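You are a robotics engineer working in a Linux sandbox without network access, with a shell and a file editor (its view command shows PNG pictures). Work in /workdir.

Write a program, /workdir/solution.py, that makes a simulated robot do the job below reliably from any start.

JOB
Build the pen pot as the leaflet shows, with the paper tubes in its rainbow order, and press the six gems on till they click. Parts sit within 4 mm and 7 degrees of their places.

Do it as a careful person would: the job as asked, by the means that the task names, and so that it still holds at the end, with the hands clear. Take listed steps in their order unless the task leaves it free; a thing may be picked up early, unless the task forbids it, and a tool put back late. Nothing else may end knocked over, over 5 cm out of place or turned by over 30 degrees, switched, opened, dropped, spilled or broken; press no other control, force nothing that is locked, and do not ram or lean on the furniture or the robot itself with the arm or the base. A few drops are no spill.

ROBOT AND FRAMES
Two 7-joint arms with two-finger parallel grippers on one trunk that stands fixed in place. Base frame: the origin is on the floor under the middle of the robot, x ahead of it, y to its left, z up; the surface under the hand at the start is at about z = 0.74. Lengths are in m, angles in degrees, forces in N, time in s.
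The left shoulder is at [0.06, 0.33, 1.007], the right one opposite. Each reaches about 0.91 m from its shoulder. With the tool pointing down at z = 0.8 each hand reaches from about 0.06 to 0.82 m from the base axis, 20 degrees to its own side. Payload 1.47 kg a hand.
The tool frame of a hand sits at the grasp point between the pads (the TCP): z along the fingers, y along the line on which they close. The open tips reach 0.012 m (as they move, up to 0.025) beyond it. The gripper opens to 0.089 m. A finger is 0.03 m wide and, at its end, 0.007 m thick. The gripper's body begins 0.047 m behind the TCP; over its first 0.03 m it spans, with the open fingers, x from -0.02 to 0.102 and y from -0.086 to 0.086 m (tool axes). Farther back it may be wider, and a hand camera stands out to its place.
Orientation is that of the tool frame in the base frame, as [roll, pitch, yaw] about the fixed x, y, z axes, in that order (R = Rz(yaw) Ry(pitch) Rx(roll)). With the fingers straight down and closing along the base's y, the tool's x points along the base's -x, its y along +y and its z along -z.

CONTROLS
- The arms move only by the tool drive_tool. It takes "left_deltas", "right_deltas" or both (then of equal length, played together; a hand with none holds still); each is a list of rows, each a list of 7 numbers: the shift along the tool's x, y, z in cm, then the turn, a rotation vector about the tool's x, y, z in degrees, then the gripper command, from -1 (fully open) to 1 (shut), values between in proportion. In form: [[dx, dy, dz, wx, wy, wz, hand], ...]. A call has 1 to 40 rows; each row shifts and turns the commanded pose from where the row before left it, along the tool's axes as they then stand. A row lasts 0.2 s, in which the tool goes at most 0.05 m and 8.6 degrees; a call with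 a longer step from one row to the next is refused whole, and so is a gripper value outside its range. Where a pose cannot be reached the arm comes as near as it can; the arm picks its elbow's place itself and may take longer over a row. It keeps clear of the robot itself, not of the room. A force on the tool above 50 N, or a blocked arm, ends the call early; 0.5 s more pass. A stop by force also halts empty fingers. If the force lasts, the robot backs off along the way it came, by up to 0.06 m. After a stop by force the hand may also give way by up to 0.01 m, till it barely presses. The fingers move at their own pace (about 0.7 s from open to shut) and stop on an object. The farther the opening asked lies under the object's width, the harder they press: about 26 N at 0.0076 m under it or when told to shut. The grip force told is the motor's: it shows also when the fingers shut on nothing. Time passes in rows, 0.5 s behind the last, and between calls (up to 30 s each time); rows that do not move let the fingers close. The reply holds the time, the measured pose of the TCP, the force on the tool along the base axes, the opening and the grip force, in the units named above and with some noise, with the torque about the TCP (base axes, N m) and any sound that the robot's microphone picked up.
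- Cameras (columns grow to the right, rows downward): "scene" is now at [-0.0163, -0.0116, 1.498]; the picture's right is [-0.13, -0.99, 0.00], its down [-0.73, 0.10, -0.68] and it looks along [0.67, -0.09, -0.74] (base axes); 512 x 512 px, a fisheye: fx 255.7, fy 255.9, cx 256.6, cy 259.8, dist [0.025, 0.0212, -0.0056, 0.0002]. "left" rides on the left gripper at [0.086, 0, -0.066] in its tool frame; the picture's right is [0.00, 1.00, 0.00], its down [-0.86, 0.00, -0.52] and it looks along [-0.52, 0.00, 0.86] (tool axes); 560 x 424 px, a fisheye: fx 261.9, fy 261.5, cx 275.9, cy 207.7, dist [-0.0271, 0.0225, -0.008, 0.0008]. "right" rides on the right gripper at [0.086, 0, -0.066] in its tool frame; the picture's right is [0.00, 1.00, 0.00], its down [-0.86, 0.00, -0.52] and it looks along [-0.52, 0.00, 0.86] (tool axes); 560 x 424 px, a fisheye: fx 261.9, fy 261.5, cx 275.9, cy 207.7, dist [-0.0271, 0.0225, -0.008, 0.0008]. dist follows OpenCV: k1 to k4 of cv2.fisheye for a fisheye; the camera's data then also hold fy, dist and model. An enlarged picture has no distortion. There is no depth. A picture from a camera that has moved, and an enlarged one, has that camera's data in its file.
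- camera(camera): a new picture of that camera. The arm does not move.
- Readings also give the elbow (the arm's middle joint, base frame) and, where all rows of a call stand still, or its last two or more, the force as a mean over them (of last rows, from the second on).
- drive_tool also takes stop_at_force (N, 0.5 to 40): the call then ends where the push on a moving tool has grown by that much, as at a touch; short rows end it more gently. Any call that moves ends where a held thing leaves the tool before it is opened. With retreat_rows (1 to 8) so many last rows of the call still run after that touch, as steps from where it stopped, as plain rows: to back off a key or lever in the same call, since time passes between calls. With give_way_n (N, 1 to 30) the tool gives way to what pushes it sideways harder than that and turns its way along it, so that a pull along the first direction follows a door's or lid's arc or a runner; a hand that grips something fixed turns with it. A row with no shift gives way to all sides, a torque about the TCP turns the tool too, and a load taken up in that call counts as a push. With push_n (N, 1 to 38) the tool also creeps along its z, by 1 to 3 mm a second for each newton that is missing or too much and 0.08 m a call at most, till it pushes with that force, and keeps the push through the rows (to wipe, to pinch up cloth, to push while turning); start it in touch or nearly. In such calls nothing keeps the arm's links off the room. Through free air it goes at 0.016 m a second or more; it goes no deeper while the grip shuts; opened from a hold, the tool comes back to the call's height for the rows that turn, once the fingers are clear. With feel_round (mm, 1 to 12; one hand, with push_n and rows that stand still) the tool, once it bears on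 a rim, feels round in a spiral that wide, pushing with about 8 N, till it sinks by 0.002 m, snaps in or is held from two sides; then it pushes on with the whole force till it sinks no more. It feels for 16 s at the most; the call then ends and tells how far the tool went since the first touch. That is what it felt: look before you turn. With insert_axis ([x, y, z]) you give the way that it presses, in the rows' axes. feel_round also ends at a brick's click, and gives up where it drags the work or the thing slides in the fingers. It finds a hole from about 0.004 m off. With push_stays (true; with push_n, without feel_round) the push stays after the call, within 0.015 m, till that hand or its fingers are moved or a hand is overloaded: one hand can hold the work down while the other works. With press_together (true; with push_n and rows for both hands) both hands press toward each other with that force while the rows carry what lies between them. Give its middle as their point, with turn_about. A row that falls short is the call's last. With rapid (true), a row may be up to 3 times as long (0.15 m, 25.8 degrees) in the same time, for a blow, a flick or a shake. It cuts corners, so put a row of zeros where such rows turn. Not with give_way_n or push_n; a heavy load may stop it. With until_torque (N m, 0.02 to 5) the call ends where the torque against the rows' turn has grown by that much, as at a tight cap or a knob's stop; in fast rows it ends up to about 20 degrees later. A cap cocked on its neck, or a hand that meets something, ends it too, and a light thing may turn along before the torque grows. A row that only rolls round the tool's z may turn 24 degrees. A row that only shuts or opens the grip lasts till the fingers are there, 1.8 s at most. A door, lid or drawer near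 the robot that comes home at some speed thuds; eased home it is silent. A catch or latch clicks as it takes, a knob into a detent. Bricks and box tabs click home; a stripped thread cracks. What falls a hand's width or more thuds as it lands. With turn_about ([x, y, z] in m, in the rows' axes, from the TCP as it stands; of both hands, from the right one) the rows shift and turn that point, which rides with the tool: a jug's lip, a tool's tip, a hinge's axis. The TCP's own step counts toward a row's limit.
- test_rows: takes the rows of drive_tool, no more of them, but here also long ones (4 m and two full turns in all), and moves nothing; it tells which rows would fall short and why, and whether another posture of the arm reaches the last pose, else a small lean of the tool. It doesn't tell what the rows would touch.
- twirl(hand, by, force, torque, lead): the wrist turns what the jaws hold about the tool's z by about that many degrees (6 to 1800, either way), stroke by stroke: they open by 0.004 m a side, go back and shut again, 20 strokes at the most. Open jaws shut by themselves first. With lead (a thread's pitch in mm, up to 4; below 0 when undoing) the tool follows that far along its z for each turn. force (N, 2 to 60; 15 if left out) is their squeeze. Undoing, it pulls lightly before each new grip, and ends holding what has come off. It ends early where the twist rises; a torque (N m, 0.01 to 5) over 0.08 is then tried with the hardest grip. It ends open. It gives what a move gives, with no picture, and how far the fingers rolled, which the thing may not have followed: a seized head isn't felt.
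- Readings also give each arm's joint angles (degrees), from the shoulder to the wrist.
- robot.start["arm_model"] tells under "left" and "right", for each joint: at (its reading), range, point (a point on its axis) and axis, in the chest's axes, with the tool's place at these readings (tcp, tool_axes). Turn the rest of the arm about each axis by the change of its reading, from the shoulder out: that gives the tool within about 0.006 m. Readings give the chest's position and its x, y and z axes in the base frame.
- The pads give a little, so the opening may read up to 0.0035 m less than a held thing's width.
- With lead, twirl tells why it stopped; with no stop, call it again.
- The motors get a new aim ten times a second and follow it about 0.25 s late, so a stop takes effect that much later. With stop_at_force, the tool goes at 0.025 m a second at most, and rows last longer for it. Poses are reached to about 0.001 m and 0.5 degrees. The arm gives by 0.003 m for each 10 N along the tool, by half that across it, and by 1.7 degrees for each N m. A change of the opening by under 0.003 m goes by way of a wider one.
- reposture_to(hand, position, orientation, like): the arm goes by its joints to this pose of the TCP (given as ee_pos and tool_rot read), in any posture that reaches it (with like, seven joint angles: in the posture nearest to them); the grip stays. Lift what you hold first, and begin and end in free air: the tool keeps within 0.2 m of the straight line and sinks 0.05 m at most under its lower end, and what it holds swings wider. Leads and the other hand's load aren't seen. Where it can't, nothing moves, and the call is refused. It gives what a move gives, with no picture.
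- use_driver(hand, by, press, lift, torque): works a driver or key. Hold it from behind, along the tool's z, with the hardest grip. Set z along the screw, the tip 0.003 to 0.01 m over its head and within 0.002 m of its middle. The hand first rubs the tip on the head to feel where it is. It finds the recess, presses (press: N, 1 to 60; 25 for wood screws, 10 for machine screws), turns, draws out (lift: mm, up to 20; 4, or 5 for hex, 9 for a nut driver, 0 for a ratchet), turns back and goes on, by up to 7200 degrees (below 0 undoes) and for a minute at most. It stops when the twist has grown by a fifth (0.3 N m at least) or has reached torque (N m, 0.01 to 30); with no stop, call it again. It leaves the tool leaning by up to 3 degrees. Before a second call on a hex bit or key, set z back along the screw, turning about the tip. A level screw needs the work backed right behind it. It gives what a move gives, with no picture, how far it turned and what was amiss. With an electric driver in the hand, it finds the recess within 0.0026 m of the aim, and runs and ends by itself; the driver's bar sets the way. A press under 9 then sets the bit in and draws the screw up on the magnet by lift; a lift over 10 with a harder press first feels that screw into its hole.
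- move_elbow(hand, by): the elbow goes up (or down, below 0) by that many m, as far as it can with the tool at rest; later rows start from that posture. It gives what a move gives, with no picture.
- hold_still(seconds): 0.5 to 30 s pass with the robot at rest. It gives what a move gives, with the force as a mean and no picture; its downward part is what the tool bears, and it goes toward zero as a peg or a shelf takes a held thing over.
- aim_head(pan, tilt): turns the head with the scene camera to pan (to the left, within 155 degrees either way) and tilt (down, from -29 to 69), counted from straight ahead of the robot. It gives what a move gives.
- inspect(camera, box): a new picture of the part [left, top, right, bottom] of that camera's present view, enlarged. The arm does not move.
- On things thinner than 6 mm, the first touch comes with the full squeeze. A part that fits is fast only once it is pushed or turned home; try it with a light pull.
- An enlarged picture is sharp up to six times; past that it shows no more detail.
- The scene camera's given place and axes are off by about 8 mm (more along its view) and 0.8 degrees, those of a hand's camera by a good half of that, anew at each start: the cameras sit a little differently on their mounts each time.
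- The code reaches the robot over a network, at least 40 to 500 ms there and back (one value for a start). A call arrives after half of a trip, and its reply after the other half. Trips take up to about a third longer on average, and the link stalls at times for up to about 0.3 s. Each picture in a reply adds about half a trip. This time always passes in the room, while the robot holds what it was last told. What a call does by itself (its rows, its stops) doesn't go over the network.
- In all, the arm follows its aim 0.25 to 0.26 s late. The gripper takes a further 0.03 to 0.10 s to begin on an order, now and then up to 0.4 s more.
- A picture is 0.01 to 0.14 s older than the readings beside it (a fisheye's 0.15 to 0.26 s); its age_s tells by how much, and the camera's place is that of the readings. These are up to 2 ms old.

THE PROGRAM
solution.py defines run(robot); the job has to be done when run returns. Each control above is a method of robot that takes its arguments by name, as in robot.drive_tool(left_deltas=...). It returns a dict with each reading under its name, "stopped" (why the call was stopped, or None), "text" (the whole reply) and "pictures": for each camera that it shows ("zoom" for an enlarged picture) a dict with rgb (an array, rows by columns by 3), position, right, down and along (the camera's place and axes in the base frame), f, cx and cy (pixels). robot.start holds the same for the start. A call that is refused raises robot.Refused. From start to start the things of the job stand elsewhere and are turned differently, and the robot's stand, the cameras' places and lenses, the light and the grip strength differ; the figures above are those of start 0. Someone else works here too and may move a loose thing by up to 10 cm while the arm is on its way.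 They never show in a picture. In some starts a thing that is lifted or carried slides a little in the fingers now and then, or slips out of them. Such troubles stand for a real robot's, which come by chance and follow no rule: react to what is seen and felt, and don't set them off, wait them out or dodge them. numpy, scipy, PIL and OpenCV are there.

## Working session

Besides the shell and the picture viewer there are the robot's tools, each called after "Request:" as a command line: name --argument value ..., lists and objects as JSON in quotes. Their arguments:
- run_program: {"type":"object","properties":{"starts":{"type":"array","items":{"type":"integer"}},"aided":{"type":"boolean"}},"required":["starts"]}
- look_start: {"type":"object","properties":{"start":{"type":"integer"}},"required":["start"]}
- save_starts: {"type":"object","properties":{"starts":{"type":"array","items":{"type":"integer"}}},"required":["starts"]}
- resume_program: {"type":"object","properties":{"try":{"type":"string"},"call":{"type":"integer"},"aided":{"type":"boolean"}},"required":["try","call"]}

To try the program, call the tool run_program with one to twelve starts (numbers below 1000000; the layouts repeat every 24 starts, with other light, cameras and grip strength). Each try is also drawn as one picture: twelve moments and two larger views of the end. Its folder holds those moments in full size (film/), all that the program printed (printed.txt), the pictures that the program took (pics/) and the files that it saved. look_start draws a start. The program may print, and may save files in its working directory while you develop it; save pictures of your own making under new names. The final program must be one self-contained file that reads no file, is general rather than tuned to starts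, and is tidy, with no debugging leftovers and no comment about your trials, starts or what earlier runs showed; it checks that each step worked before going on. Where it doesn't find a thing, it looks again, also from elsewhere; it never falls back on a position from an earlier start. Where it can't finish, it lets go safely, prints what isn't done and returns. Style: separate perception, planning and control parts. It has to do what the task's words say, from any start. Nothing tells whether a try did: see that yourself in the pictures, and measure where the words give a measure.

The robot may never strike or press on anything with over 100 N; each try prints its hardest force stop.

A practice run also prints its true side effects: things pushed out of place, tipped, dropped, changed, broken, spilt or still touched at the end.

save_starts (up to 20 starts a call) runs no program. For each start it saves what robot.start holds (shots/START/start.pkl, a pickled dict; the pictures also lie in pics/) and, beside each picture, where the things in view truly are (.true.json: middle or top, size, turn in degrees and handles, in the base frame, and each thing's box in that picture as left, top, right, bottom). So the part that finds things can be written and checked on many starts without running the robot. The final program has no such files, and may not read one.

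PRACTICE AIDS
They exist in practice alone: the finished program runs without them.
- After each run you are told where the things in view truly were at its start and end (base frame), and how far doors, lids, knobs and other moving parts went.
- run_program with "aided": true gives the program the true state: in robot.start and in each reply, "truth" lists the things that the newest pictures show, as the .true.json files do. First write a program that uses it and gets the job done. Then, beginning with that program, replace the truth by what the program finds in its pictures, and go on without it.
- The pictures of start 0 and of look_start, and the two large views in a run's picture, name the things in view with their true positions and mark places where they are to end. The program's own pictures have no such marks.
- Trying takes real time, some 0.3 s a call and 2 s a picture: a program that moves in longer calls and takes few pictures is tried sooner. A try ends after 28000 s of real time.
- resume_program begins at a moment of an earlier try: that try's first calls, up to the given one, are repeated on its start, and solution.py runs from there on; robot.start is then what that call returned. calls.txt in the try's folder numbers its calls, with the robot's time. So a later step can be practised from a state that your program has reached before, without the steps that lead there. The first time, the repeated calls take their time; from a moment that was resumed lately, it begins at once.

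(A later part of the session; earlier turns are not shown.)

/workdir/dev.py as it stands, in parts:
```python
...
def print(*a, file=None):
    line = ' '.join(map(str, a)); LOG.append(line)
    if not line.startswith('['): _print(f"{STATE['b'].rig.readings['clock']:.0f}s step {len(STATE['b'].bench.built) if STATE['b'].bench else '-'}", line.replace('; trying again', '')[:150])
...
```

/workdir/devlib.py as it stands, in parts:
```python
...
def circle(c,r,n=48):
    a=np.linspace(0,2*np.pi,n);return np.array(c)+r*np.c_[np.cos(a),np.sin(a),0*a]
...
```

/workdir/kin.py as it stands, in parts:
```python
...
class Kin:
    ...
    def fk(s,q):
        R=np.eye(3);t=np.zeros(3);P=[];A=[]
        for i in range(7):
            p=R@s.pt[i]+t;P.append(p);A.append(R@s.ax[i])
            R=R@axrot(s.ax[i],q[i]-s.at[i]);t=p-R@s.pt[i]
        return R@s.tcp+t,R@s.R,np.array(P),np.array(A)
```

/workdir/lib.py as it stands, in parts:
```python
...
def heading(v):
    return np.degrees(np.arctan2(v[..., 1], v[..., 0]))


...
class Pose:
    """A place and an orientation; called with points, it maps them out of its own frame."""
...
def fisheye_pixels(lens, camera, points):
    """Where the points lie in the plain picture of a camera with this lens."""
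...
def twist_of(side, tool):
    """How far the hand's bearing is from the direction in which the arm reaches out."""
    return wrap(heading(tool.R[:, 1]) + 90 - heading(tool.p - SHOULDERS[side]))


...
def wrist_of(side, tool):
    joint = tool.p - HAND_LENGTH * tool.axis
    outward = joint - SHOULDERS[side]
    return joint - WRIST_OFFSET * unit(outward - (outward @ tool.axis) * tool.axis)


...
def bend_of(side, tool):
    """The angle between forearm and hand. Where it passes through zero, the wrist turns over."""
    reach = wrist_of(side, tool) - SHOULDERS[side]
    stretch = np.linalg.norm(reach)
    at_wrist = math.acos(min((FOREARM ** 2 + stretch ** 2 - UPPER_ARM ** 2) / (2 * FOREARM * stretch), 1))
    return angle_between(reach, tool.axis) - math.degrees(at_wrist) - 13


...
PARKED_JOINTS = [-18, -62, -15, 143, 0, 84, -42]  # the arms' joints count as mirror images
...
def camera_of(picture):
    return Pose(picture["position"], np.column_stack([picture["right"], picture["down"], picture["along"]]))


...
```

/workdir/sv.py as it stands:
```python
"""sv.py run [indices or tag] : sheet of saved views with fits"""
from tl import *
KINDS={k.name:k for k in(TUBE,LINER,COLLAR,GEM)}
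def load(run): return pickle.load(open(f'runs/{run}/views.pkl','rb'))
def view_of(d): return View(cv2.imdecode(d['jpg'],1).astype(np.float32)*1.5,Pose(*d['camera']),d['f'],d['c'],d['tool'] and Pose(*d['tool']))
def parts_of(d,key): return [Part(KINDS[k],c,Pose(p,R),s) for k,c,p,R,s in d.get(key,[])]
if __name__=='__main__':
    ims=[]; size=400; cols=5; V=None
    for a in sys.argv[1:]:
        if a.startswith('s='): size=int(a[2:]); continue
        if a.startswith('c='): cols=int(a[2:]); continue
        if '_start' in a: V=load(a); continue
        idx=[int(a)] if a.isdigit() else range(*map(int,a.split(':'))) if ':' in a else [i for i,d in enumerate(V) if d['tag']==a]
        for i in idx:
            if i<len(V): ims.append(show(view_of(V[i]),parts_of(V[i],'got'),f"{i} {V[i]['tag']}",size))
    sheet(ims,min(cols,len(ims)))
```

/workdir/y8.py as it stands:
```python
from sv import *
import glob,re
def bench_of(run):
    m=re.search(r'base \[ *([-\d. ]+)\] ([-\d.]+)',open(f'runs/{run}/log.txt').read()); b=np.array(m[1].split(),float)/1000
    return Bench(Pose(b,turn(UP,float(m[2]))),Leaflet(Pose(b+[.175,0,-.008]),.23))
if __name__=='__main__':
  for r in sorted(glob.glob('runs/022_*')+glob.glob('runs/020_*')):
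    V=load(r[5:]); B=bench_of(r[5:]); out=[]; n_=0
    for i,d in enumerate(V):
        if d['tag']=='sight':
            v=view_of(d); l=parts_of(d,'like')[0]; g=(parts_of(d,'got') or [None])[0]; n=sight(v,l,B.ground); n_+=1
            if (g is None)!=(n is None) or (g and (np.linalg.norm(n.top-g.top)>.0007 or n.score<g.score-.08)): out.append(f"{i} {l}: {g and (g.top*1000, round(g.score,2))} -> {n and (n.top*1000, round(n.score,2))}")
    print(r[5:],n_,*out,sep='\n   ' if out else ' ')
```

Request:
run_program --starts '[1,3,7,8]'

```text
start 1: the program ran to its end; ended at 801 s after 458 calls; force stops 0; side effects: none; picture: runs/023_start1/film.png
truly, at the start (base frame, m): paper tube middle [0.64, 0.15, 0.795], turned -90.0 degrees; paper tube middle [0.64, -0.195, 0.795], turned -90.0 degrees; paper tube middle [0.71, 0.085, 0.795], turned -90.0 degrees; paper tube middle [0.71, -0.26, 0.795], turned -90.0 degrees; paper tube middle [0.71, 0.215, 0.795], turned -90.0 degrees; paper tube middle [0.64, -0.325, 0.795], turned -90.0 degrees; paper tube middle [0.71, -0.195, 0.795], turned -90.0 degrees; paper tube middle [0.71, 0.15, 0.795], turned -90.0 degrees; paper tube middle [0.64, -0.26, 0.795], turned -90.0 degrees; paper tube middle [0.64, 0.085, 0.795], turned -90.0 degrees; paper tube middle [0.71, -0.325, 0.795], turned -90.0 degrees; paper tube middle [0.64, 0.215, 0.795], turned -90.0 degrees; card liner middle [0.658, 0.299, 0.795], turned 9.0 degrees; stud collar middle [0.51, 0.224, 0.76], turned -80.0 degrees; press-on gem middle [0.547, 0.005, 0.754], turned -35.0 degrees; press-on gem middle [0.538, -0.027, 0.754], turned -94.0 degrees
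truly, at the end (base frame, m): paper tube middle [0.645, -0.025, 0.807], turned -106.0 degrees; paper tube middle [0.66, -0.081, 0.807], turned -97.0 degrees; paper tube middle [0.619, -0.04, 0.807], turned -108.0 degrees; paper tube middle [0.675, -0.055, 0.807], turned -69.0 degrees; paper tube middle [0.619, -0.07, 0.807], turned -90.0 degrees; paper tube middle [0.66, -0.029, 0.808], turned -105.0 degrees; paper tube middle [0.645, -0.085, 0.808], turned -124.0 degrees; paper tube middle [0.63, -0.029, 0.807], turned -96.0 degrees; paper tube middle [0.671, -0.07, 0.807], turned -106.0 degrees; paper tube middle [0.615, -0.055, 0.807], turned -104.0 degrees; paper tube middle [0.671, -0.04, 0.807], turned -103.0 degrees; paper tube middle [0.63, -0.081, 0.807], turned -102.0 degrees; card liner middle [0.647, -0.055, 0.807], turned 12.0 degrees; stud collar middle [0.646, -0.054, 0.856], turned -89.0 degrees; press-on gem middle [0.619, -0.039, 0.869], turned -65.0 degrees; press-on gem middle [0.619, -0.071, 0.869], turned -64.0 degrees
74s step 0 the red tube slipped out of the fingers
190s step 3 the green tube slipped out of the fingers
486s step 13 the collar slipped out of the fingers
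609s step 16 the gem slipped out of the fingers
654s step 16 the gem is not where it was seen
801s step 20 The pen pot is built.

start 3: the program ran to its end; ended at 1725 s after 904 calls; force stops 0; side effects: none; picture: runs/023_start3/film.png
truly, at the start (base frame, m): paper tube middle [0.69, 0.25, 0.795], turned -90.0 degrees; paper tube middle [0.69, -0.095, 0.795], turned -90.0 degrees; paper tube middle [0.76, 0.185, 0.795], turned -90.0 degrees; paper tube middle [0.76, -0.16, 0.795], turned -90.0 degrees; paper tube middle [0.76, 0.315, 0.795], turned -90.0 degrees; paper tube middle [0.69, -0.225, 0.795], turned -90.0 degrees; paper tube middle [0.76, -0.095, 0.795], turned -90.0 degrees; paper tube middle [0.76, 0.25, 0.795], turned -90.0 degrees; paper tube middle [0.69, -0.16, 0.795], turned -90.0 degrees; paper tube middle [0.69, 0.185, 0.795], turned -90.0 degrees; paper tube middle [0.76, -0.225, 0.795], turned -90.0 degrees; paper tube middle [0.69, 0.315, 0.795], turned -90.0 degrees; card liner middle [0.57, 0.264, 0.795], turned -126.0 degrees; stud collar middle [0.531, 0.058, 0.76], turned 126.0 degrees; press-on gem middle [0.491, -0.277, 0.746], turned 162.0 degrees; press-on gem middle [0.713, -0.307, 0.754], turned 41.0 degrees
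truly, at the end (base frame, m): paper tube middle [0.696, 0.016, 0.807], turned -143.0 degrees; paper tube middle [0.681, 0.072, 0.807], turned -89.0 degrees; paper tube middle [0.722, 0.031, 0.807], turned -106.0 degrees; paper tube middle [0.726, 0.046, 0.808], turned -93.0 degrees; paper tube middle [0.722, 0.061, 0.807], turned -74.0 degrees; paper tube middle [0.681, 0.02, 0.808], turned -79.0 degrees; paper tube middle [0.696, 0.076, 0.807], turned 145.0 degrees; paper tube middle [0.711, 0.02, 0.807], turned -88.0 degrees; paper tube middle [0.67, 0.061, 0.807], turned -93.0 degrees; paper tube middle [0.666, 0.046, 0.807], turned 15.0 degrees; paper tube middle [0.67, 0.031, 0.807], turned -75.0 degrees; paper tube middle [0.711, 0.072, 0.807], turned -73.0 degrees; card liner middle [0.696, 0.047, 0.807], turned -125.0 degrees; stud collar middle [0.697, 0.047, 0.856], turned 87.0 degrees; press-on gem middle [0.669, 0.033, 0.869], turned 43.0 degrees; press-on gem middle [0.725, 0.061, 0.869], turned 42.0 degrees
72s step 0 the red tube slipped out of the fingers
122s step 0 the fingers did not close on the red tube as they should
184s step 0 the fingers did not close on the red tube as they should
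224s step 0 the red tube slipped out of the fingers
291s step 0 the fingers did not close on the red tube as they should
346s step 0 the fingers did not close on the red tube as they should
416s step 0 the fingers did not close on the red tube as they should
509s step 0 the red tube slipped out of the fingers
630s step 3 the green tube slipped out of the fingers
858s step 6 the fingers did not close on the red tube as they should
943s step 6 the fingers did not close on the red tube as they should
981s step 6 there is no room to take the red tube
1124s step 7 the right arm did not get through: stopped in row 18 (right hand): the arm was blocked (forearm on something outside); the commanded pose is now the m
1725s step 20 The pen pot is built.

start 7: the program ran to its end; ended at 1970 s after 1027 calls; force stops 0; side effects: none; picture: runs/023_start7/film.png
truly, at the start (base frame, m): paper tube middle [0.54, 0.15, 0.795], turned -90.0 degrees; paper tube middle [0.54, -0.195, 0.795], turned -90.0 degrees; paper tube middle [0.61, 0.085, 0.795], turned -90.0 degrees; paper tube middle [0.61, -0.26, 0.795], turned -90.0 degrees; paper tube middle [0.61, 0.215, 0.795], turned -90.0 degrees; paper tube middle [0.54, -0.325, 0.795], turned -90.0 degrees; paper tube middle [0.61, -0.195, 0.795], turned -90.0 degrees; paper tube middle [0.61, 0.15, 0.795], turned -90.0 degrees; paper tube middle [0.54, -0.26, 0.795], turned -90.0 degrees; paper tube middle [0.54, 0.085, 0.795], turned -90.0 degrees; paper tube middle [0.61, -0.325, 0.795], turned -90.0 degrees; paper tube middle [0.54, 0.215, 0.795], turned -90.0 degrees; card liner middle [0.444, 0.142, 0.795], turned 66.0 degrees; stud collar middle [0.456, 0.271, 0.76], turned -18.0 degrees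; press-on gem middle [0.328, -0.124, 0.746], turned 115.0 degrees; press-on gem middle [0.527, -0.144, 0.754], turned -84.0 degrees
truly, at the end (base frame, m): paper tube middle [0.546, -0.085, 0.807], turned -73.0 degrees; paper tube middle [0.561, -0.081, 0.807], turned -71.0 degrees; paper tube middle [0.52, -0.04, 0.807], turned -110.0 degrees; paper tube middle [0.516, -0.055, 0.807], turned -164.0 degrees; paper tube middle [0.519, -0.07, 0.807], turned -84.0 degrees; paper tube middle [0.531, -0.081, 0.807], turned -65.0 degrees; paper tube middle [0.545, -0.025, 0.807], turned -95.0 degrees; paper tube middle [0.53, -0.029, 0.807], turned -87.0 degrees; paper tube middle [0.572, -0.07, 0.807], turned -36.0 degrees; paper tube middle [0.576, -0.055, 0.807], turned -70.0 degrees; paper tube middle [0.571, -0.04, 0.807], turned -72.0 degrees; paper tube middle [0.56, -0.029, 0.807], turned -86.0 degrees; card liner middle [0.546, -0.055, 0.807], turned -174.0 degrees; stud collar middle [0.684, -0.038, 0.756], turned -149.0 degrees; press-on gem middle [0.328, -0.124, 0.746], turned 115.0 degrees; press-on gem middle [0.527, -0.144, 0.754], turned -84.0 degrees
151s step 2 the yellow tube slipped out of the fingers
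270s step 5 the purple tube slipped out of the fingers
423s step 9 the green tube slipped out of the fingers
538s step 12 the liner slipped out of the fingers
548s step 12 the right arm did not get through: it fell short
1043s step 12 the liner slipped out of the fingers
1176s step 12 the liner is not in its place
1205s step 13 the collar slipped out of the fingers
1243s step 13 the collar is not where it was seen
1306s step 14 the gem slipped out of the fingers
1406s step 14 the gem slipped out of the fingers
1442s step 14 the collar is not in its place
1489s step 14 the collar is not in its place
1542s step 14 the gem is not where it was seen
1587s step 14 the gem is not where it was seen
1633s step 14 there is no room to take the gem
1683s step 14 the gem slipped out of the fingers
1722s step 14 the collar is not in its place
1774s step 14 the collar is not in its place
1824s step 14 the collar is not in its place
1954s step 14 the gem will not click on
1970s step 14 Not done: gem, gem, gem, gem, gem, gem

start 8: the program ran to its end; ended at 1780 s after 1050 calls; force stops 0; side effects: none; picture: runs/023_start8/film.png
truly, at the start (base frame, m): paper tube middle [0.54, 0.25, 0.795], turned -90.0 degrees; paper tube middle [0.54, -0.095, 0.795], turned -90.0 degrees; paper tube middle [0.61, 0.185, 0.795], turned -90.0 degrees; paper tube middle [0.61, -0.16, 0.795], turned -90.0 degrees; paper tube middle [0.61, 0.315, 0.795], turned -90.0 degrees; paper tube middle [0.54, -0.225, 0.795], turned -90.0 degrees; paper tube middle [0.61, -0.095, 0.795], turned -90.0 degrees; paper tube middle [0.61, 0.25, 0.795], turned -90.0 degrees; paper tube middle [0.54, -0.16, 0.795], turned -90.0 degrees; paper tube middle [0.54, 0.185, 0.795],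 turned -90.0 degrees; paper tube middle [0.61, -0.225, 0.795], turned -90.0 degrees; paper tube middle [0.54, 0.315, 0.795], turned -90.0 degrees; card liner middle [0.439, 0.292, 0.795], turned 124.0 degrees; stud collar middle [0.395, -0.011, 0.76], turned 38.0 degrees; press-on gem middle [0.579, -0.177, 0.754], turned -140.0 degrees; press-on gem middle [0.644, -0.026, 0.754], turned 20.0 degrees
truly, at the end (base frame, m): paper tube middle [0.545, 0.075, 0.807], turned -72.0 degrees; paper tube middle [0.56, 0.019, 0.807], turned -72.0 degrees; paper tube middle [0.519, 0.06, 0.807], turned -109.0 degrees; paper tube middle [0.575, 0.045, 0.807], turned -75.0 degrees; paper tube middle [0.518, 0.03, 0.808], turned -106.0 degrees; paper tube middle [0.56, 0.071, 0.807], turned -40.0 degrees; paper tube middle [0.545, 0.015, 0.807], turned -73.0 degrees; paper tube middle [0.53, 0.071, 0.807], turned -86.0 degrees; paper tube middle [0.571, 0.03, 0.807], turned -74.0 degrees; paper tube middle [0.515, 0.045, 0.808], turned -106.0 degrees; paper tube middle [0.571, 0.06, 0.807], turned -73.0 degrees; paper tube middle [0.531, 0.019, 0.808], turned -37.0 degrees; card liner middle [0.546, 0.046, 0.807], turned 75.0 degrees; stud collar middle [0.513, 0.037, 0.843], turned 18.0 degrees; press-on gem middle [0.579, -0.177, 0.754], turned -140.0 degrees; press-on gem middle [0.644, -0.026, 0.754], turned 20.0 degrees
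235s step 5 the purple tube slipped out of the fingers
276s step 5 the purple tube slipped out of the fingers
503s step 11 the purple tube slipped out of the fingers
638s step 12 the liner slipped out of the fingers
766s step 13 the collar slipped out of the fingers
855s step 13 no collar is to be found
945s step 13 no collar is to be found
1036s step 13 no collar is to be found
1126s step 13 no collar is to be found
1215s step 13 no collar is to be found
1305s step 13 no collar is to be found
1395s step 13 no collar is to be found
1487s step 13 no collar is to be found
1578s step 13 no collar is to be found
1669s step 13 no collar is to be found
1761s step 13 no collar is to be found
1777s step 13 Not done: collar, gem, gem, gem, gem, gem, gem
```

```bash
cd /workdir && cat > fl.sh <<'E'
#!/bin/bash
# fl.sh run t0 t1 [pattern] : condensed log between two times
awk -v a=$2 -v b=$3 '/^\[/{t=substr($0,2,6)+0} t>=a&&t<=b' runs/$1/log.txt | grep -E "${4:-.}" | sed 's/\([0-9]\)\. /\1 /g; s/\([0-9]\)\.\]/\1]/g; s/  */ /g; s/ yaw [-0-9.]*//; s/d_foot.*//; s/\[ /[/g; s/ \]/]/g; s/; trying again//; s/\([0-9]\{3\}\)\.[0-9]/\1/g; s/measure_//; s/stopped in row//; s/the force on the tool changed.*/touch/' | cut -c1-170
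E
chmod +x fl.sh; ./fl.sh 023_start3 60 560 "DROP|fallen|plan|took|trying|held|guarded|>>|!!" | head -75
```

```text
[61.5 #33] plan 0.0s picks 84 right cost 0.7 tool tilt 24 twist 12 direct
[69.6 #38] took right twist 11 lean 24 open 0.014 direct
[72.3 #39] DROPPED red tube in row 7/9 near [0.4 -43.1 125]
the red tube slipped out of the fingers
[96.8 #55] plan 0.0s picks 142 left cost 0.7 tool tilt 24 twist 11 direct
[110 #63] v20 fallen x3 red tube foot[733 -4.1 725] top[705 7.9 815] tilt 18.2 sc 0.27 d_top[-12 3.3 -39.3] 
[110 #63] plan 0.0s picks 425 left cost 1.4 tool tilt 30 twist 71 direct
the fingers did not close on the red tube as they should
[148 #84] plan 0.0s picks 67 left cost 2.3 tool tilt 30 twist -4 direct
[170 #95] v27 fallen x3 red tube foot[774 -28.1 703] top[754 -8.9 794] tilt 17.2 sc 0.21 d_top[-12.7 8.8 -48.5] 
[170 #95] plan 0.0s picks 153 right cost 2.0 tool tilt 28 twist 4 direct
the fingers did not close on the red tube as they should
[213 #117] plan 0.0s picks 283 left cost 0.3 tool tilt 18 twist -8 direct
[220 #121] took left twist -8 lean 18 open 0.0141 direct
[224 #122] >> ['heard: thud']
[224 #122] DROPPED red tube in row 11/13 near [-3.8 -42.9 124]
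the red tube slipped out of the fingers
[248 #138] plan 0.0s picks 158 left cost 1.4 tool tilt 24 twist -15 direct
[269 #149] v38 fallen x3 red tube foot[706 -31 712] top[714 -59 803] tilt 17.9 sc 0.25 d_top[2.3 -9.1 -39.7] 
[269 #149] plan 0.0s picks 11 left cost 9.6 tool tilt 30 twist -45 direct
the fingers did not close on the red tube as they should
[316 #173] plan 0.0s picks 121 right cost 0.9 tool tilt 18 twist -19 direct
[331 #181] v45 fallen x3 red tube foot[711 -87.5 724] top[722 -72 817] tilt 11.6 sc 0.33 d_top[-14.5 23.4 -25.9] 
[331 #181] plan 0.0s picks 71 right cost 1.9 tool tilt 14 twist 9 direct
the fingers did not close on the red tube as they should
[371 #203] plan 0.0s picks 160 left cost 1.4 tool tilt 24 twist -15 direct
[393 #214] v52 fallen x3 red tube foot[705 -30.3 712] top[714 -59.2 802] tilt 18.4 sc 0.24 d_top[3.1 -9.4 -40.2] 
[393 #214] plan 0.0s picks 11 left cost 13.3 tool tilt 30 twist -45 direct
the fingers did not close on the red tube as they should
[452 #245] v58 fallen x3 red tube foot[717 -102 754] top[707 -11.3 777] tilt 75.7 sc 0.94 d_top[4.1 2.2 22.9] 
[452 #245] plan 0.3s picks 208 left cost 3.6 tool tilt 40 twist -56 to tilts [0, 180]
[478 #252] took left twist -56 lean 40 open 0.0136 ASIDE
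[482 #254] v59 held red tube foot[616 146 875] top[617 146 970] tilt 0.4 sc 0.90 d_top[0.3 0.1 -0.3] 
[488 #256] >> [' 15 (left hand): touch
[488 #256] guarded from [-0.1 0.8 33.4] to [-0.1 -0.6 8] F [-0.2, 0.1, -0.1] twist -85
[497 #262] plan 0.0s picks 387 left cost 0.5 tool tilt 18 twist -42 direct
[506 #267] took left twist -42 lean 18 open 0.0134 direct
[509 #268] >> ['heard: thud']
[509 #268] DROPPED red tube in row 4/11 near [-32.9 15.1 129]
the red tube slipped out of the fingers
[534 #284] plan 0.0s picks 388 left cost 0.7 tool tilt 12 twist 4 direct
[542 #289] took left twist 3 lean 12 open 0.0144 direct
[545 #291] v67 held red tube foot[695 2.8 875] top[695 3.6 970] tilt 0.5 sc 0.90 d_top[0.2 0 0.1] 
[550 #292] guarded from [0.6 0.2 86] to [-0.2 -0.3 -1] F [0.4, -0.1, 0.1] twist -3
[555 #295] guarded from [-0.4 -0.2 13.3] to [-0.2 0.3 0.6] F [1.2, 0.2, 0.7] twist -4
```

```bash
cd /workdir && ./fl.sh 023_start3 72 112 "notice|STEP|sight"; python sv.py 023_start3 16:21 36:39 56:59 s=300 c=6
```

```text
[88.4 #53] v15 notice 20 
[88.4 #53] STEP 0 red tube foot[717 4.6 760] top[717 4.6 855] tilt 0.0 sc 0.78
[96.8 #55] v16 notice 20 
[99.0 #57] v17 sight None 
```

View /workdir/v/b.png

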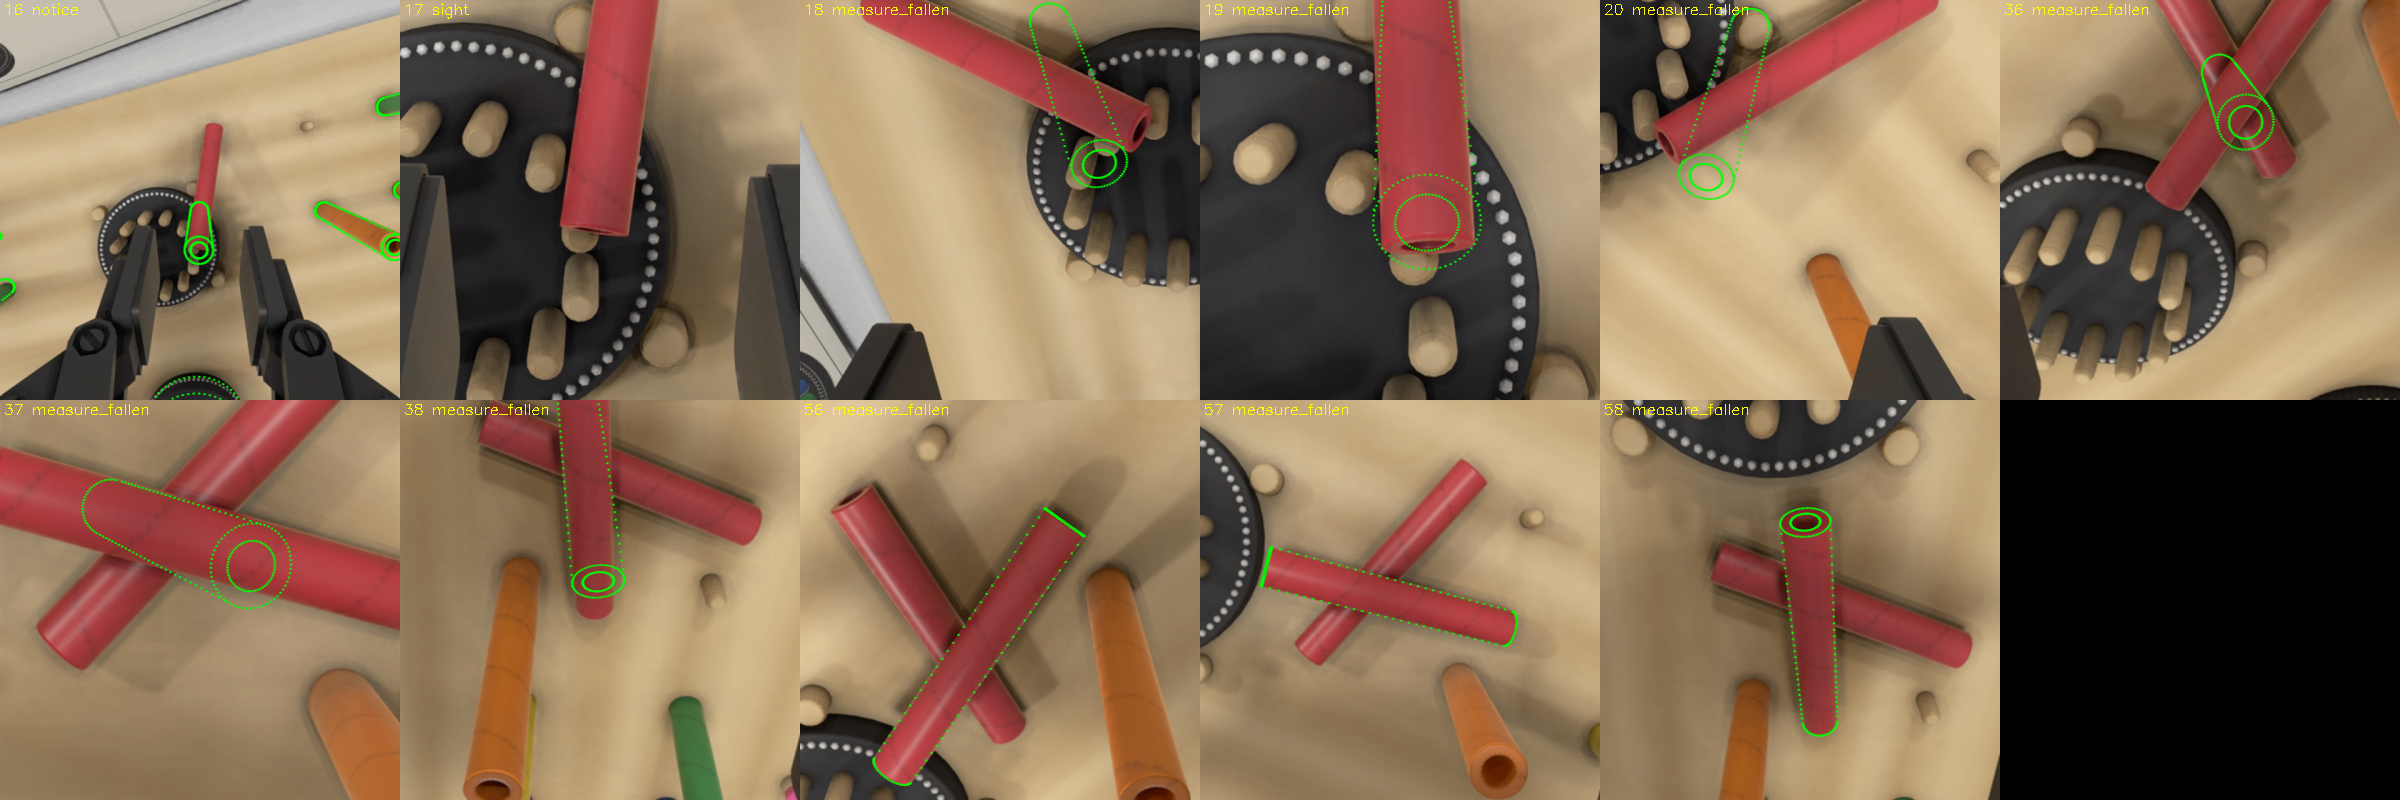

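```bash
cd /workdir && ./fl.sh 023_start3 625 1330 "DROP|fallen|plan.*tilts|plan.*None|took.*ASIDE|trying|>>|!!|STEP.*(red|green)" | cut -c1-150 | head -60; grep -m1 "forearm" runs/023_start3/log.txt | cut -c1-400
```

```text
[630 #339] >> ['heard: thud']
[630 #339] DROPPED green tube in row 7/10 near [43.8 0.1 130]
the green tube slipped out of the fingers
[646 #353] STEP 3 green tube foot[831 51.6 767] top[742 84.1 767] tilt 90.0 sc 0.60
[667 #361] v84 fallen x3 green tube foot[747 84.5 754] top[836 52.2 754] tilt 89.8 sc 0.96 d_top[94.8 -32 -12.7] 
[667 #361] plan 0.2s picks 14 left cost 12.9 tool tilt 25 twist -20 to tilts [90]
[682 #366] took left twist -20 lean 25 open 0.0136 ASIDE
[693 #370] >> [' 16 (left hand): touch
[695 #372] STEP 3 green tube foot[758 -160 748] top[758 -160 843] tilt 0.0 sc 0.95
[794 #426] STEP 6 red tube foot[766 -67.1 754] top[677 -34.6 754] tilt 90.0 sc 0.78
[817 #440] v102 fallen x3 red tube foot[724 -37.1 695] top[692 -47 784] tilt 20.7 sc 0.33 d_top[-15.2 -7.3 -58.6] 
[817 #440] plan 0.1s picks 21 right cost 9.4 tool tilt 15 twist 53 to tilts [0, 180]
[841 #447] v105 fallen x2 red tube foot[732 -44.7 697] top[675 -37 773] tilt 37.0 sc 0.11 d_top[-16.9 10.1 -10.8] 
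[841 #447] plan 0.1s picks 39 right cost 3.2 tool tilt 25 twist -34 to tilts [0, 180]
the fingers did not close on the red tube as they should
[873 #467] STEP 6 red tube foot[769 -68.2 754] top[680 -35.7 754] tilt 90.0 sc 0.80
[897 #478] v112 fallen x3 red tube foot[728 -38.5 697] top[693 -47.5 785] tilt 22.4 sc 0.30 d_top[-15.9 -5.7 -57.5] 
[897 #478] plan 0.1s picks 18 right cost 9.8 tool tilt 10 twist 30 to tilts [0, 180]
[919 #485] v115 fallen x2 red tube foot[745 -45.4 699] top[674 -36.4 761] tilt 49.3 sc 0.18 d_top[-18.9 11.1 -24.4] 
[919 #485] plan 0.2s picks 4 left cost 15.4 tool tilt 50 twist 44 to tilts [0, 180]
[938 #491] !! joints left [-98.0, -72.0, 123, 92.8, 20.6, 12.8, 57.8] bend 11 twist 44
[939 #492] !! joints left [-97.7, -72.7, 122, 92.7, 20.5, 12.8, 58.1] bend 11 twist 44
[941 #493] !! joints left [-97.5, -72.9, 122, 92.4, 20.5, 13.5, 58.6] bend 12 twist 44
[942 #494] !! joints left [-97.5, -73.0, 122, 92.4, 20.6, 13.5, 58.7] bend 12 twist 44
the fingers did not close on the red tube as they should
[960 #508] STEP 6 red tube foot[763 -85.5 754] top[685 -31 754] tilt 90.0 sc 0.75
[980 #516] v121 fallen x3 red tube foot[686 -28.3 753] top[761 -86.4 755] tilt 89.4 sc 0.89 d_top[73 -59.3 0] 
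[980 #516] plan 0.0s picks 0 None
there is no room to take the red tube
[1033 #544] STEP 7 red tube foot[752 -78.9 748] top[752 -78.9 843] tilt 0.0 sc 0.76
[1049 #552] v131 fallen x3 red tube foot[686 -28.5 753] top[761 -86.5 754] tilt 89.9 sc 0.90 d_top[72.9 -61.3 -0.9] 
[1049 #552] plan 0.2s picks 10 right cost 9.7 tool tilt 25 twist 123 to tilts [90]
[1066 #556] took right twist 123 lean -25 open 0.0135 ASIDE
[1075 #560] >> [' 15 (right hand): touch
[1078 #562] STEP 7 red tube foot[616 -7.1 754] top[616 -102 754] tilt 89.9 sc 0.50
[1095 #571] v136 fallen x3 red tube foot[616 -102 754] top[618 -7.1 754] tilt 89.9 sc 0.91 d_top[2.4 -0.3 -0.6] 
[1095 #571] plan 4.1s picks 745 right cost 5.2 tool tilt 20 twist 63 to tilts [0, 180]
[1118 #576] took right twist 63 lean -20 open 0.0135 ASIDE
[1123 #577] >> [' 18 (right hand): the arm was blocked (forearm on something o']
the right arm did not get through:  18 (right hand): the arm was blocked (forearm on something outside); the commanded pose is now the measured one
[1125 #578] >> [' 2 (right hand): the arm was blocked (forearm on something ou']
[1135 #582] >> [' 15 (right hand): touch
[1155 #598] STEP 7 red tube foot[629 -100 755] top[604 -8.7 755] tilt 90.0 sc 0.76
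[1175 #606] v143 fallen x3 red tube foot[604 -8.8 754] top[628 -100 754] tilt 89.9 sc 0.86 d_top[22.6 -93.2 -0.7] 
[1175 #606] plan 2.9s picks 763 right cost 5.2 tool tilt 20 twist 75 to tilts [0, 180]
[1196 #611] took right twist 75 lean -20 open 0.0132 ASIDE
[1208 #617] >> [' 15 (right hand): touch
[1211 #620] STEP 7 red tube foot[614 -53.7 748] top[614 -54.4 843] tilt 0.5 sc 0.97
[1279 #657] STEP 9 green tube foot[576 -201 755] top[576 -106 755] tilt 90.0 sc 0.70
[1294 #665] v158 fallen x3 green tube foot[578 -201 754] top[577 -106 754] tilt 89.8 sc 0.84 d_top[0.9 -0.7 -0.3] 
[1294 #665] plan 4.4s picks 882 right cost 4.5 tool tilt 30 twist 68 to tilts [0, 180]
[1320 #672] took right twist 68 lean -30 open 0.0134 ASIDE
[1123.5 #577]    >> ['stopped in row 18 (right hand): the arm was blocked (forearm on something o']
```

```bash
cd /workdir && cat > jt.py <<'E'
import pickle,sys
from tl import *
J=pickle.load(open(f'runs/{sys.argv[1]}/joints.pkl','rb')); a,b=int(sys.argv[2]),int(sys.argv[3])
for n,side,p,R,q,el in J:
    if a<=n<=b:
        t=Pose(p,R); print(n,side,'tcp',np.round(p*1000),f'tilt {180-t.tilt:.0f} axis hd {heading(t.axis):.0f} twist {twist_of(side,t):.0f} bend {bend_of(side,t):.0f}','wrist',np.round(wrist_of(side,t)*1000),'elbow',np.round(np.array(el)*1000),np.round(q))
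E
python jt.py 023_start3 575 582; python jt.py 023_start3 611 617; python jt.py 023_start3 672 678; ls runs/023_start3/film; cat kin.py | head -40
```

```text
575 right tcp [618. -58. 778.] tilt 20 axis hd -90 twist 63 bend 67 wrist [ 553.  -10. 1023.] elbow [ 301. -228. 1144.] [ 18.  53.  21.  71. -35.  74. -41.]
576 right tcp [618. -58. 778.] tilt 20 axis hd -91 twist 63 bend 67 wrist [ 554.  -10. 1024.] elbow [ 305. -225. 1144.] [ 18.  53.  21.  71. -35.  74. -40.]
577 right tcp [ 607. -258.  924.] tilt 63 axis hd 76 twist 69 bend 39 wrist [ 481. -455. 1034.] elbow [ 189. -458. 1244.] [ -57.   30.   51.  114.   51.   55. -122.]
578 right tcp [ 606. -262.  924.] tilt 65 axis hd 76 twist 69 bend 39 wrist [ 480. -462. 1028.] elbow [ 193. -453. 1244.] [ -54.   30.   46.  114.   55.   58. -125.]
579 right tcp [615. -58. 908.] tilt 20 axis hd -75 twist 79 bend 72 wrist [ 526.  -11. 1146.] elbow [ 263. -243. 1202.] [ 17.  39.  24.  74. -34.  79. -58.]
581 right tcp [613. -60. 802.] tilt 21 axis hd -75 twist 79 bend 60 wrist [ 526.  -15. 1040.] elbow [ 286. -239. 1173.] [ 18.  46.  21.  81. -38.  68. -53.]
582 right tcp [617. -58. 778.] tilt 21 axis hd -75 twist 79 bend 58 wrist [ 530.  -14. 1017.] elbow [ 298. -231. 1161.] [ 18.  49.  20.  80. -38.  66. -52.]
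611 right tcp [606. -19. 778.] tilt 20 axis hd -75 twist 75 bend 61 wrist [ 523.   20. 1020.] elbow [ 303. -225. 1145.] [ 18.  53.  28.  74. -44.  72. -48.]
612 right tcp [614. -78. 962.] tilt 70 axis hd 90 twist 66 bend 38 wrist [ 539. -312. 1041.] elbow [ 259. -492. 1157.] [ -50.   56.   73.  107.   26.   42. -102.]
614 right tcp [615. -76. 964.] tilt 67 axis hd 90 twist 65 bend 38 wrist [ 539. -307. 1053.] elbow [ 258. -483. 1169.] [ -49.   53.   73.  106.   25.   42. -100.]
616 right tcp [613. -75. 857.] tilt 67 axis hd 90 twist 65 bend 34 wrist [ 538. -301.  959.] elbow [ 285. -487. 1117.] [ -45.   64.   65.  107.   22.   36. -109.]
617 right tcp [614. -76. 834.] tilt 67 axis hd 90 twist 66 bend 33 wrist [ 539. -301.  938.] elbow [ 295. -490. 1104.] [ -44.   66.   64.  106.   21.   35. -110.]
672 right tcp [ 577. -112.  778.] tilt 30 axis hd -89 twist 68 bend 64 wrist [ 510.  -21. 1011.] elbow [ 286. -238. 1179.] [ 18.  45.  19.  86. -40.  74. -37.]
673 right tcp [ 569. -276.  967.] tilt 59 axis hd 75 twist 69 bend 41 wrist [ 439. -467. 1085.] elbow [ 152. -369. 1287.] [ -33.   10.   18.  120.   63.   69. -124.]
675 right tcp [ 568. -276.  862.] tilt 59 axis hd 75 twist 69 bend 33 wrist [ 440. -459.  991.] elbow [ 201. -406. 1261.] [ -35.   23.   22.  122.   64.   60. -136.]
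676 right tcp [ 568. -276.  837.] tilt 59 axis hd 75 twist 69 bend 31 wrist [ 441. -457.  970.] elbow [ 211. -410. 1247.] [ -34.   26.   21.  121.   65.   58. -139.]
677 right tcp [ 568. -276.  837.] tilt 59 axis hd 75 twist 69 bend 31 wrist [ 441. -457.  970.] elbow [ 211. -410. 1247.] [ -34.   26.   21.  121.   65.   58. -139.]
678 right tcp [ 570. -275.  877.] tilt 59 axis hd 75 twist 69 bend 34 wrist [ 441. -459. 1005.] elbow [ 194. -396. 1262.] [ -35.   21.   22.  122.   64.   61. -134.]
00_0s.png
01_50s.png
02_119s.png
03_184s.png
04_285s.png
05_431s.png
06_615s.png
07_763s.png
08_920s.png
09_1118s.png
10_1422s.png
11_1725s.png
import numpy as np, pickle, math
from scipy.spatial.transform import Rotation as Rot
def axrot(a,t):
    x,y,z=a;c=math.cos(t);s=math.sin(t);C=1-c
    return np.array([[c+x*x*C,x*y*C-z*s,x*z*C+y*s],[y*x*C+z*s,c+y*y*C,y*z*C-x*s],[z*x*C-y*s,z*y*C+x*s,c+z*z*C]])
class Kin:
    def __init__(s,m,chest):
        s.at=np.radians(m['at']);s.lim=np.radians(m['range']);s.pt=np.array(m['point'])+chest
        s.ax=np.array(m['axis']);s.ax/=np.linalg.norm(s.ax,axis=1)[:,None]
        s.tcp=np.array(m['tcp'])+chest;s.R=np.array(m['tool_axes']).T
    def fk(s,q):
        R=np.eye(3);t=np.zeros(3);P=[];A=[]
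        for i in range(7):
            p=R@s.pt[i]+t;P.append(p);A.append(R@s.ax[i])
            R=R@axrot(s.ax[i],q[i]-s.at[i]);t=p-R@s.pt[i]
        return R@s.tcp+t,R@s.R,np.array(P),np.array(A)
```

```bash
cd /workdir && python - <<'E'
from sv import *
import glob
ims=[]
for f in ['runs/023_start3/film/09_1118s.png','runs/023_start3/film/11_1725s.png','runs/023_start7/film/11_1970s.png']:
    im=cv2.imread(f); print(im.shape); ims.append(cv2.resize(im[:,:im.shape[0]],(560,560)))
cv2.imwrite('v/b.png',np.hstack(ims))
E
ls runs/023_start3 | head; cat runs/023_start3/printed.txt | head -0; python - <<'E'
import json
t=json.load(open('/workdir/shots/3/pics/000_scene.true.json')); print(t.keys()); print({k:v for k,v in t.items() if k!='things'})
E
```

```text
(400, 640, 3)
(400, 640, 3)
(400, 640, 3)
calls.txt
film
film.png
joints.pkl
log.txt
pics
printed.txt
solution.py
views.pkl
dict_keys(['time_s', 'things'])
{'time_s': 0.0}
```

View /workdir/v/b.png

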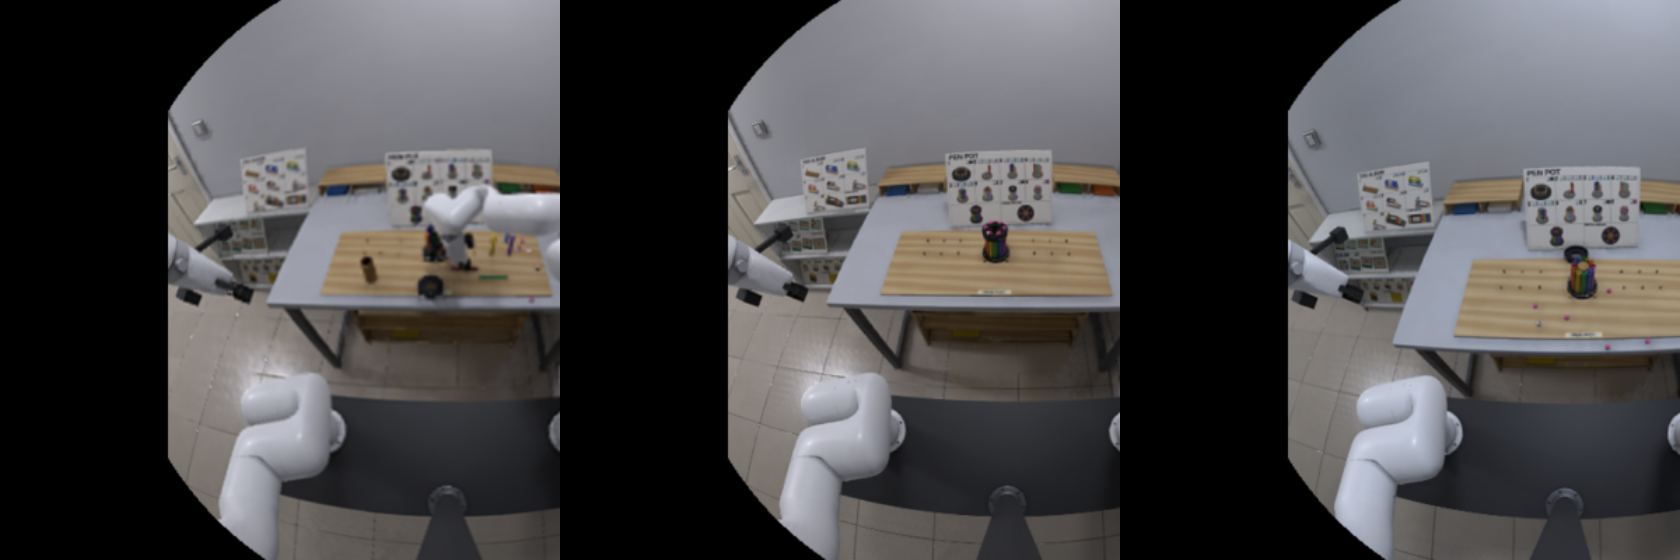

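```bash
cd /workdir && cat > y9.py <<'E'
from tl import *
ims=[]
for s in (3,0,7):
    st=pickle.load(open(f'shots/{s}/start.pkl','rb')); p=st['pictures']['scene']; cam=camera_of(p)
    im=cv2.resize(p['rgb'][:,:,::-1].copy(),None,fx=1.25,fy=1.25)
    for y,c in ((-.5,(0,0,255)),(-.6,(0,255,0)),(-.7,(255,0,0)),(-.8,(0,255,255))):
        for z in (0,):
            for q in fisheye_pixels(p,cam,np.linspace((-.2,y,z),(1.4,y,z),40)): cv2.circle(im,tuple((q*1.25).astype(int)),1,c,-1)
    ims.append(im)
cv2.imwrite('v/b.png',np.hstack(ims))
E
python y9.py
```

```text
(no output)
```

View /workdir/v/b.png

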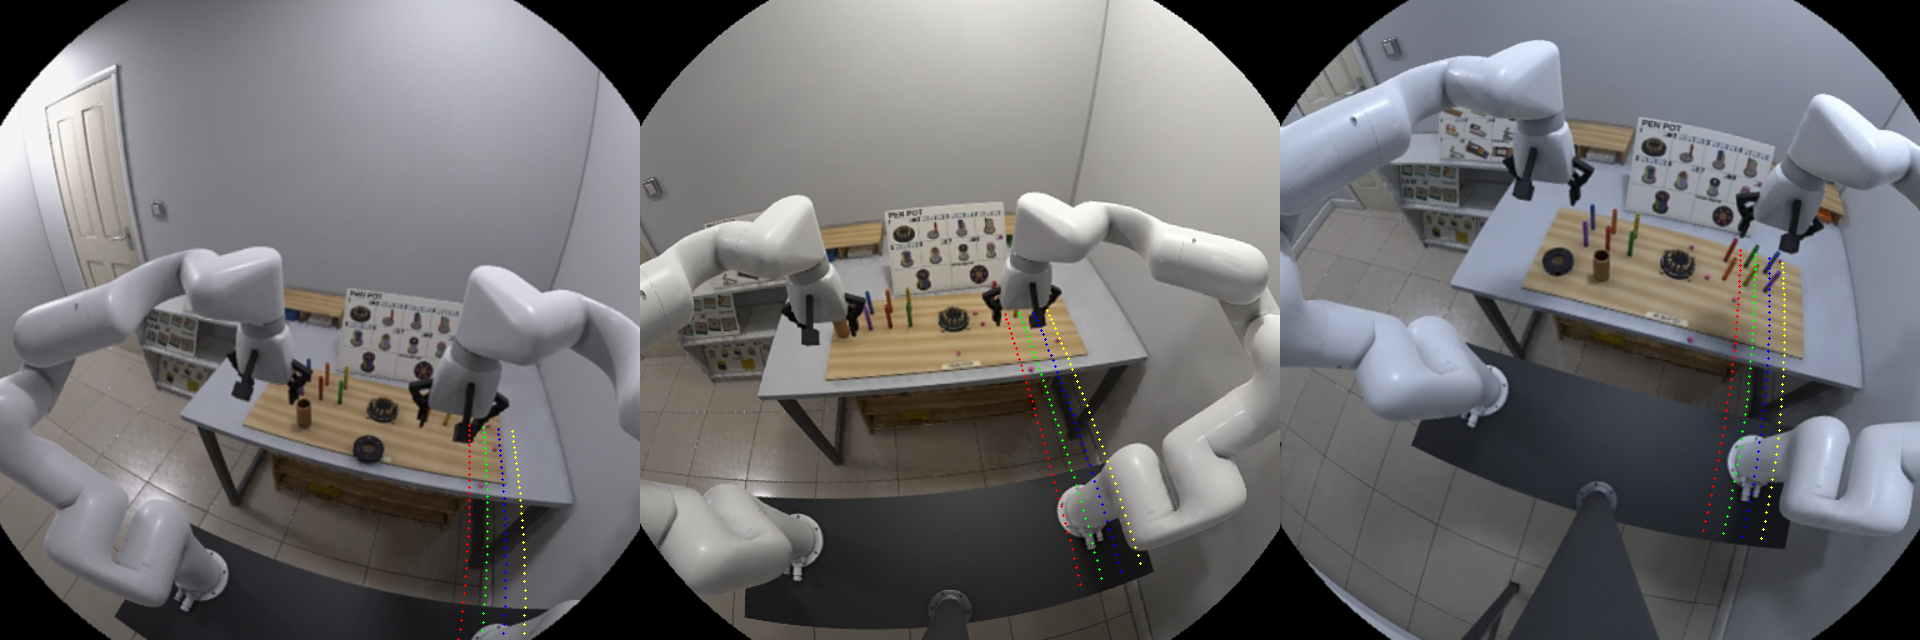

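```bash
cd /workdir && cat > z1.py <<'E'
from y8 import *
from kin import Kin
st=pickle.load(open('shots/3/start.pkl','rb')); K=Kin(st['arm_model']['right'],np.array(st['chest position']))
def ys(q):
    t,R,P,A=K.fk(np.radians(q))
    # joint centres on the arm's middle plane
    def near(i,j):
        M=np.column_stack([A[i],-A[j]]); s=np.linalg.lstsq(M,P[j]-P[i],rcond=None)[0]; return P[i]+s[0]*A[i]
    S,E,W=near(1,0),near(3,4),near(5,4)
    return dict(S=S,E=E,W=W,aS=A[1],aE=A[3],aW=A[5],t=t)
def ext(d): return [min((d[k]+s*l*d['a'+k])[1]-r*math.sqrt(1-d['a'+k][1]**2) for s in ss) for k,l,r,ss in (('S',.11,.055,(1,-1)),('E',.10,.05,(1,-1)),('W',.10,.045,(1,)),('W',.10,.045,(-1,)))]
if __name__=='__main__':
  J=pickle.load(open('runs/023_start3/joints.pkl','rb'))
  for n,side,p,R,q,el in J:
    if n in (577,578,612,616,673): d=ys(q); print(n,*[np.round(d[k]*1000) for k in 'SEW'],np.round(d['aE'],2),np.round(d['aW'],2),np.round(np.array(ext(d))*1000))
  d=ys(PARKED_JOINTS); print('park',*[np.round(d[k]*1000) for k in 'SEWt'],np.round(np.array(ext(d))*1000))
  for r in sorted(glob.glob('runs/02[023]_*')):
    J=[j for j in pickle.load(open(r+'/joints.pkl','rb')) if j[1]=='right']; by=bench_of(r[5:]).base.p[1]
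    E=np.array([ext(ys(j[4])) for j in J]); print(r[5:],f'wall {(by-.62)*1000:.0f}',np.round(E.min(0)*1000),[J[i][0] for i in E.argmin(0)])
E
python z1.py
```

```text
577 [  60. -330. 1007.] [ 190. -457. 1243.] [ 497. -439. 1072.] [0.2 0.9 0.4] [0.6 0.2 0.8] [-436. -569. -457. -508.]
578 [  60. -330. 1007.] [ 194. -451. 1244.] [ 498. -446. 1068.] [0.2 0.9 0.4] [0.6 0.2 0.7] [-439. -563. -470. -511.]
612 [  60. -330. 1007.] [ 259. -491. 1159.] [ 540. -304. 1062.] [-0.1  0.6  0.8] [0.2 0.3 0.9] [-443. -591. -313. -380.]
616 [  60. -330. 1007.] [ 287. -488. 1118.] [ 542. -293.  975.] [0.  0.6 0.8] [0.3 0.4 0.9] [-447. -587. -298. -372.]
673 [  60. -330. 1007.] [ 154. -371. 1286.] [ 459. -444. 1129.] [0.3 1.  0.1] [0.7 0.3 0.7] [-452. -481. -462. -514.]
park [  60. -330. 1007.] [-168. -270. 1189.] [ 117. -436. 1311.] [ 260. -447. 1096.] [-452. -382. -369. -545.]
020_start0 wall -725 [-453. -576. -309. -481.] [27, 83, 132, 132]
020_start10 wall -725 [-453. -470. -316. -512.] [130, 120, 276, 276]
020_start11 wall -625 [-452. -440. -224. -423.] [257, 302, 304, 304]
020_start2 wall -675 [-453. -571. -317. -511.] [347, 97, 327, 327]
020_start4 wall -625 [-453. -555. -265. -461.] [257, 81, 360, 360]
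020_start6 wall -575 [-453. -485. -204. -395.] [113, 115, 115, 115]
020_start8 wall -575 [-453. -440. -206. -401.] [342, 330, 330, 330]
020_start9 wall -575 [-453. -570. -228. -416.] [168, 40, 38, 383]
022_start0 wall -725 [-453. -598. -349. -534.] [334, 110, 110, 110]
022_start11 wall -625 [-453. -498. -243. -437.] [462, 460, 347, 343]
022_start2 wall -675 [-453. -584. -325. -521.] [45, 117, 304, 304]
022_start4 wall -625 [-453. -624. -366. -464.] [281, 318, 311, 304]
023_start1 wall -675 [-453. -552. -326. -516.] [27, 338, 338, 338]
023_start3 wall -575 [-453. -591. -471. -514.] [455, 612, 676, 673]
023_start7 wall -675 [-453. -517. -284. -482.] [778, 672, 738, 738]
023_start8 wall -575 [-453. -440. -239. -439.] [299, 1018, 538, 538]
```

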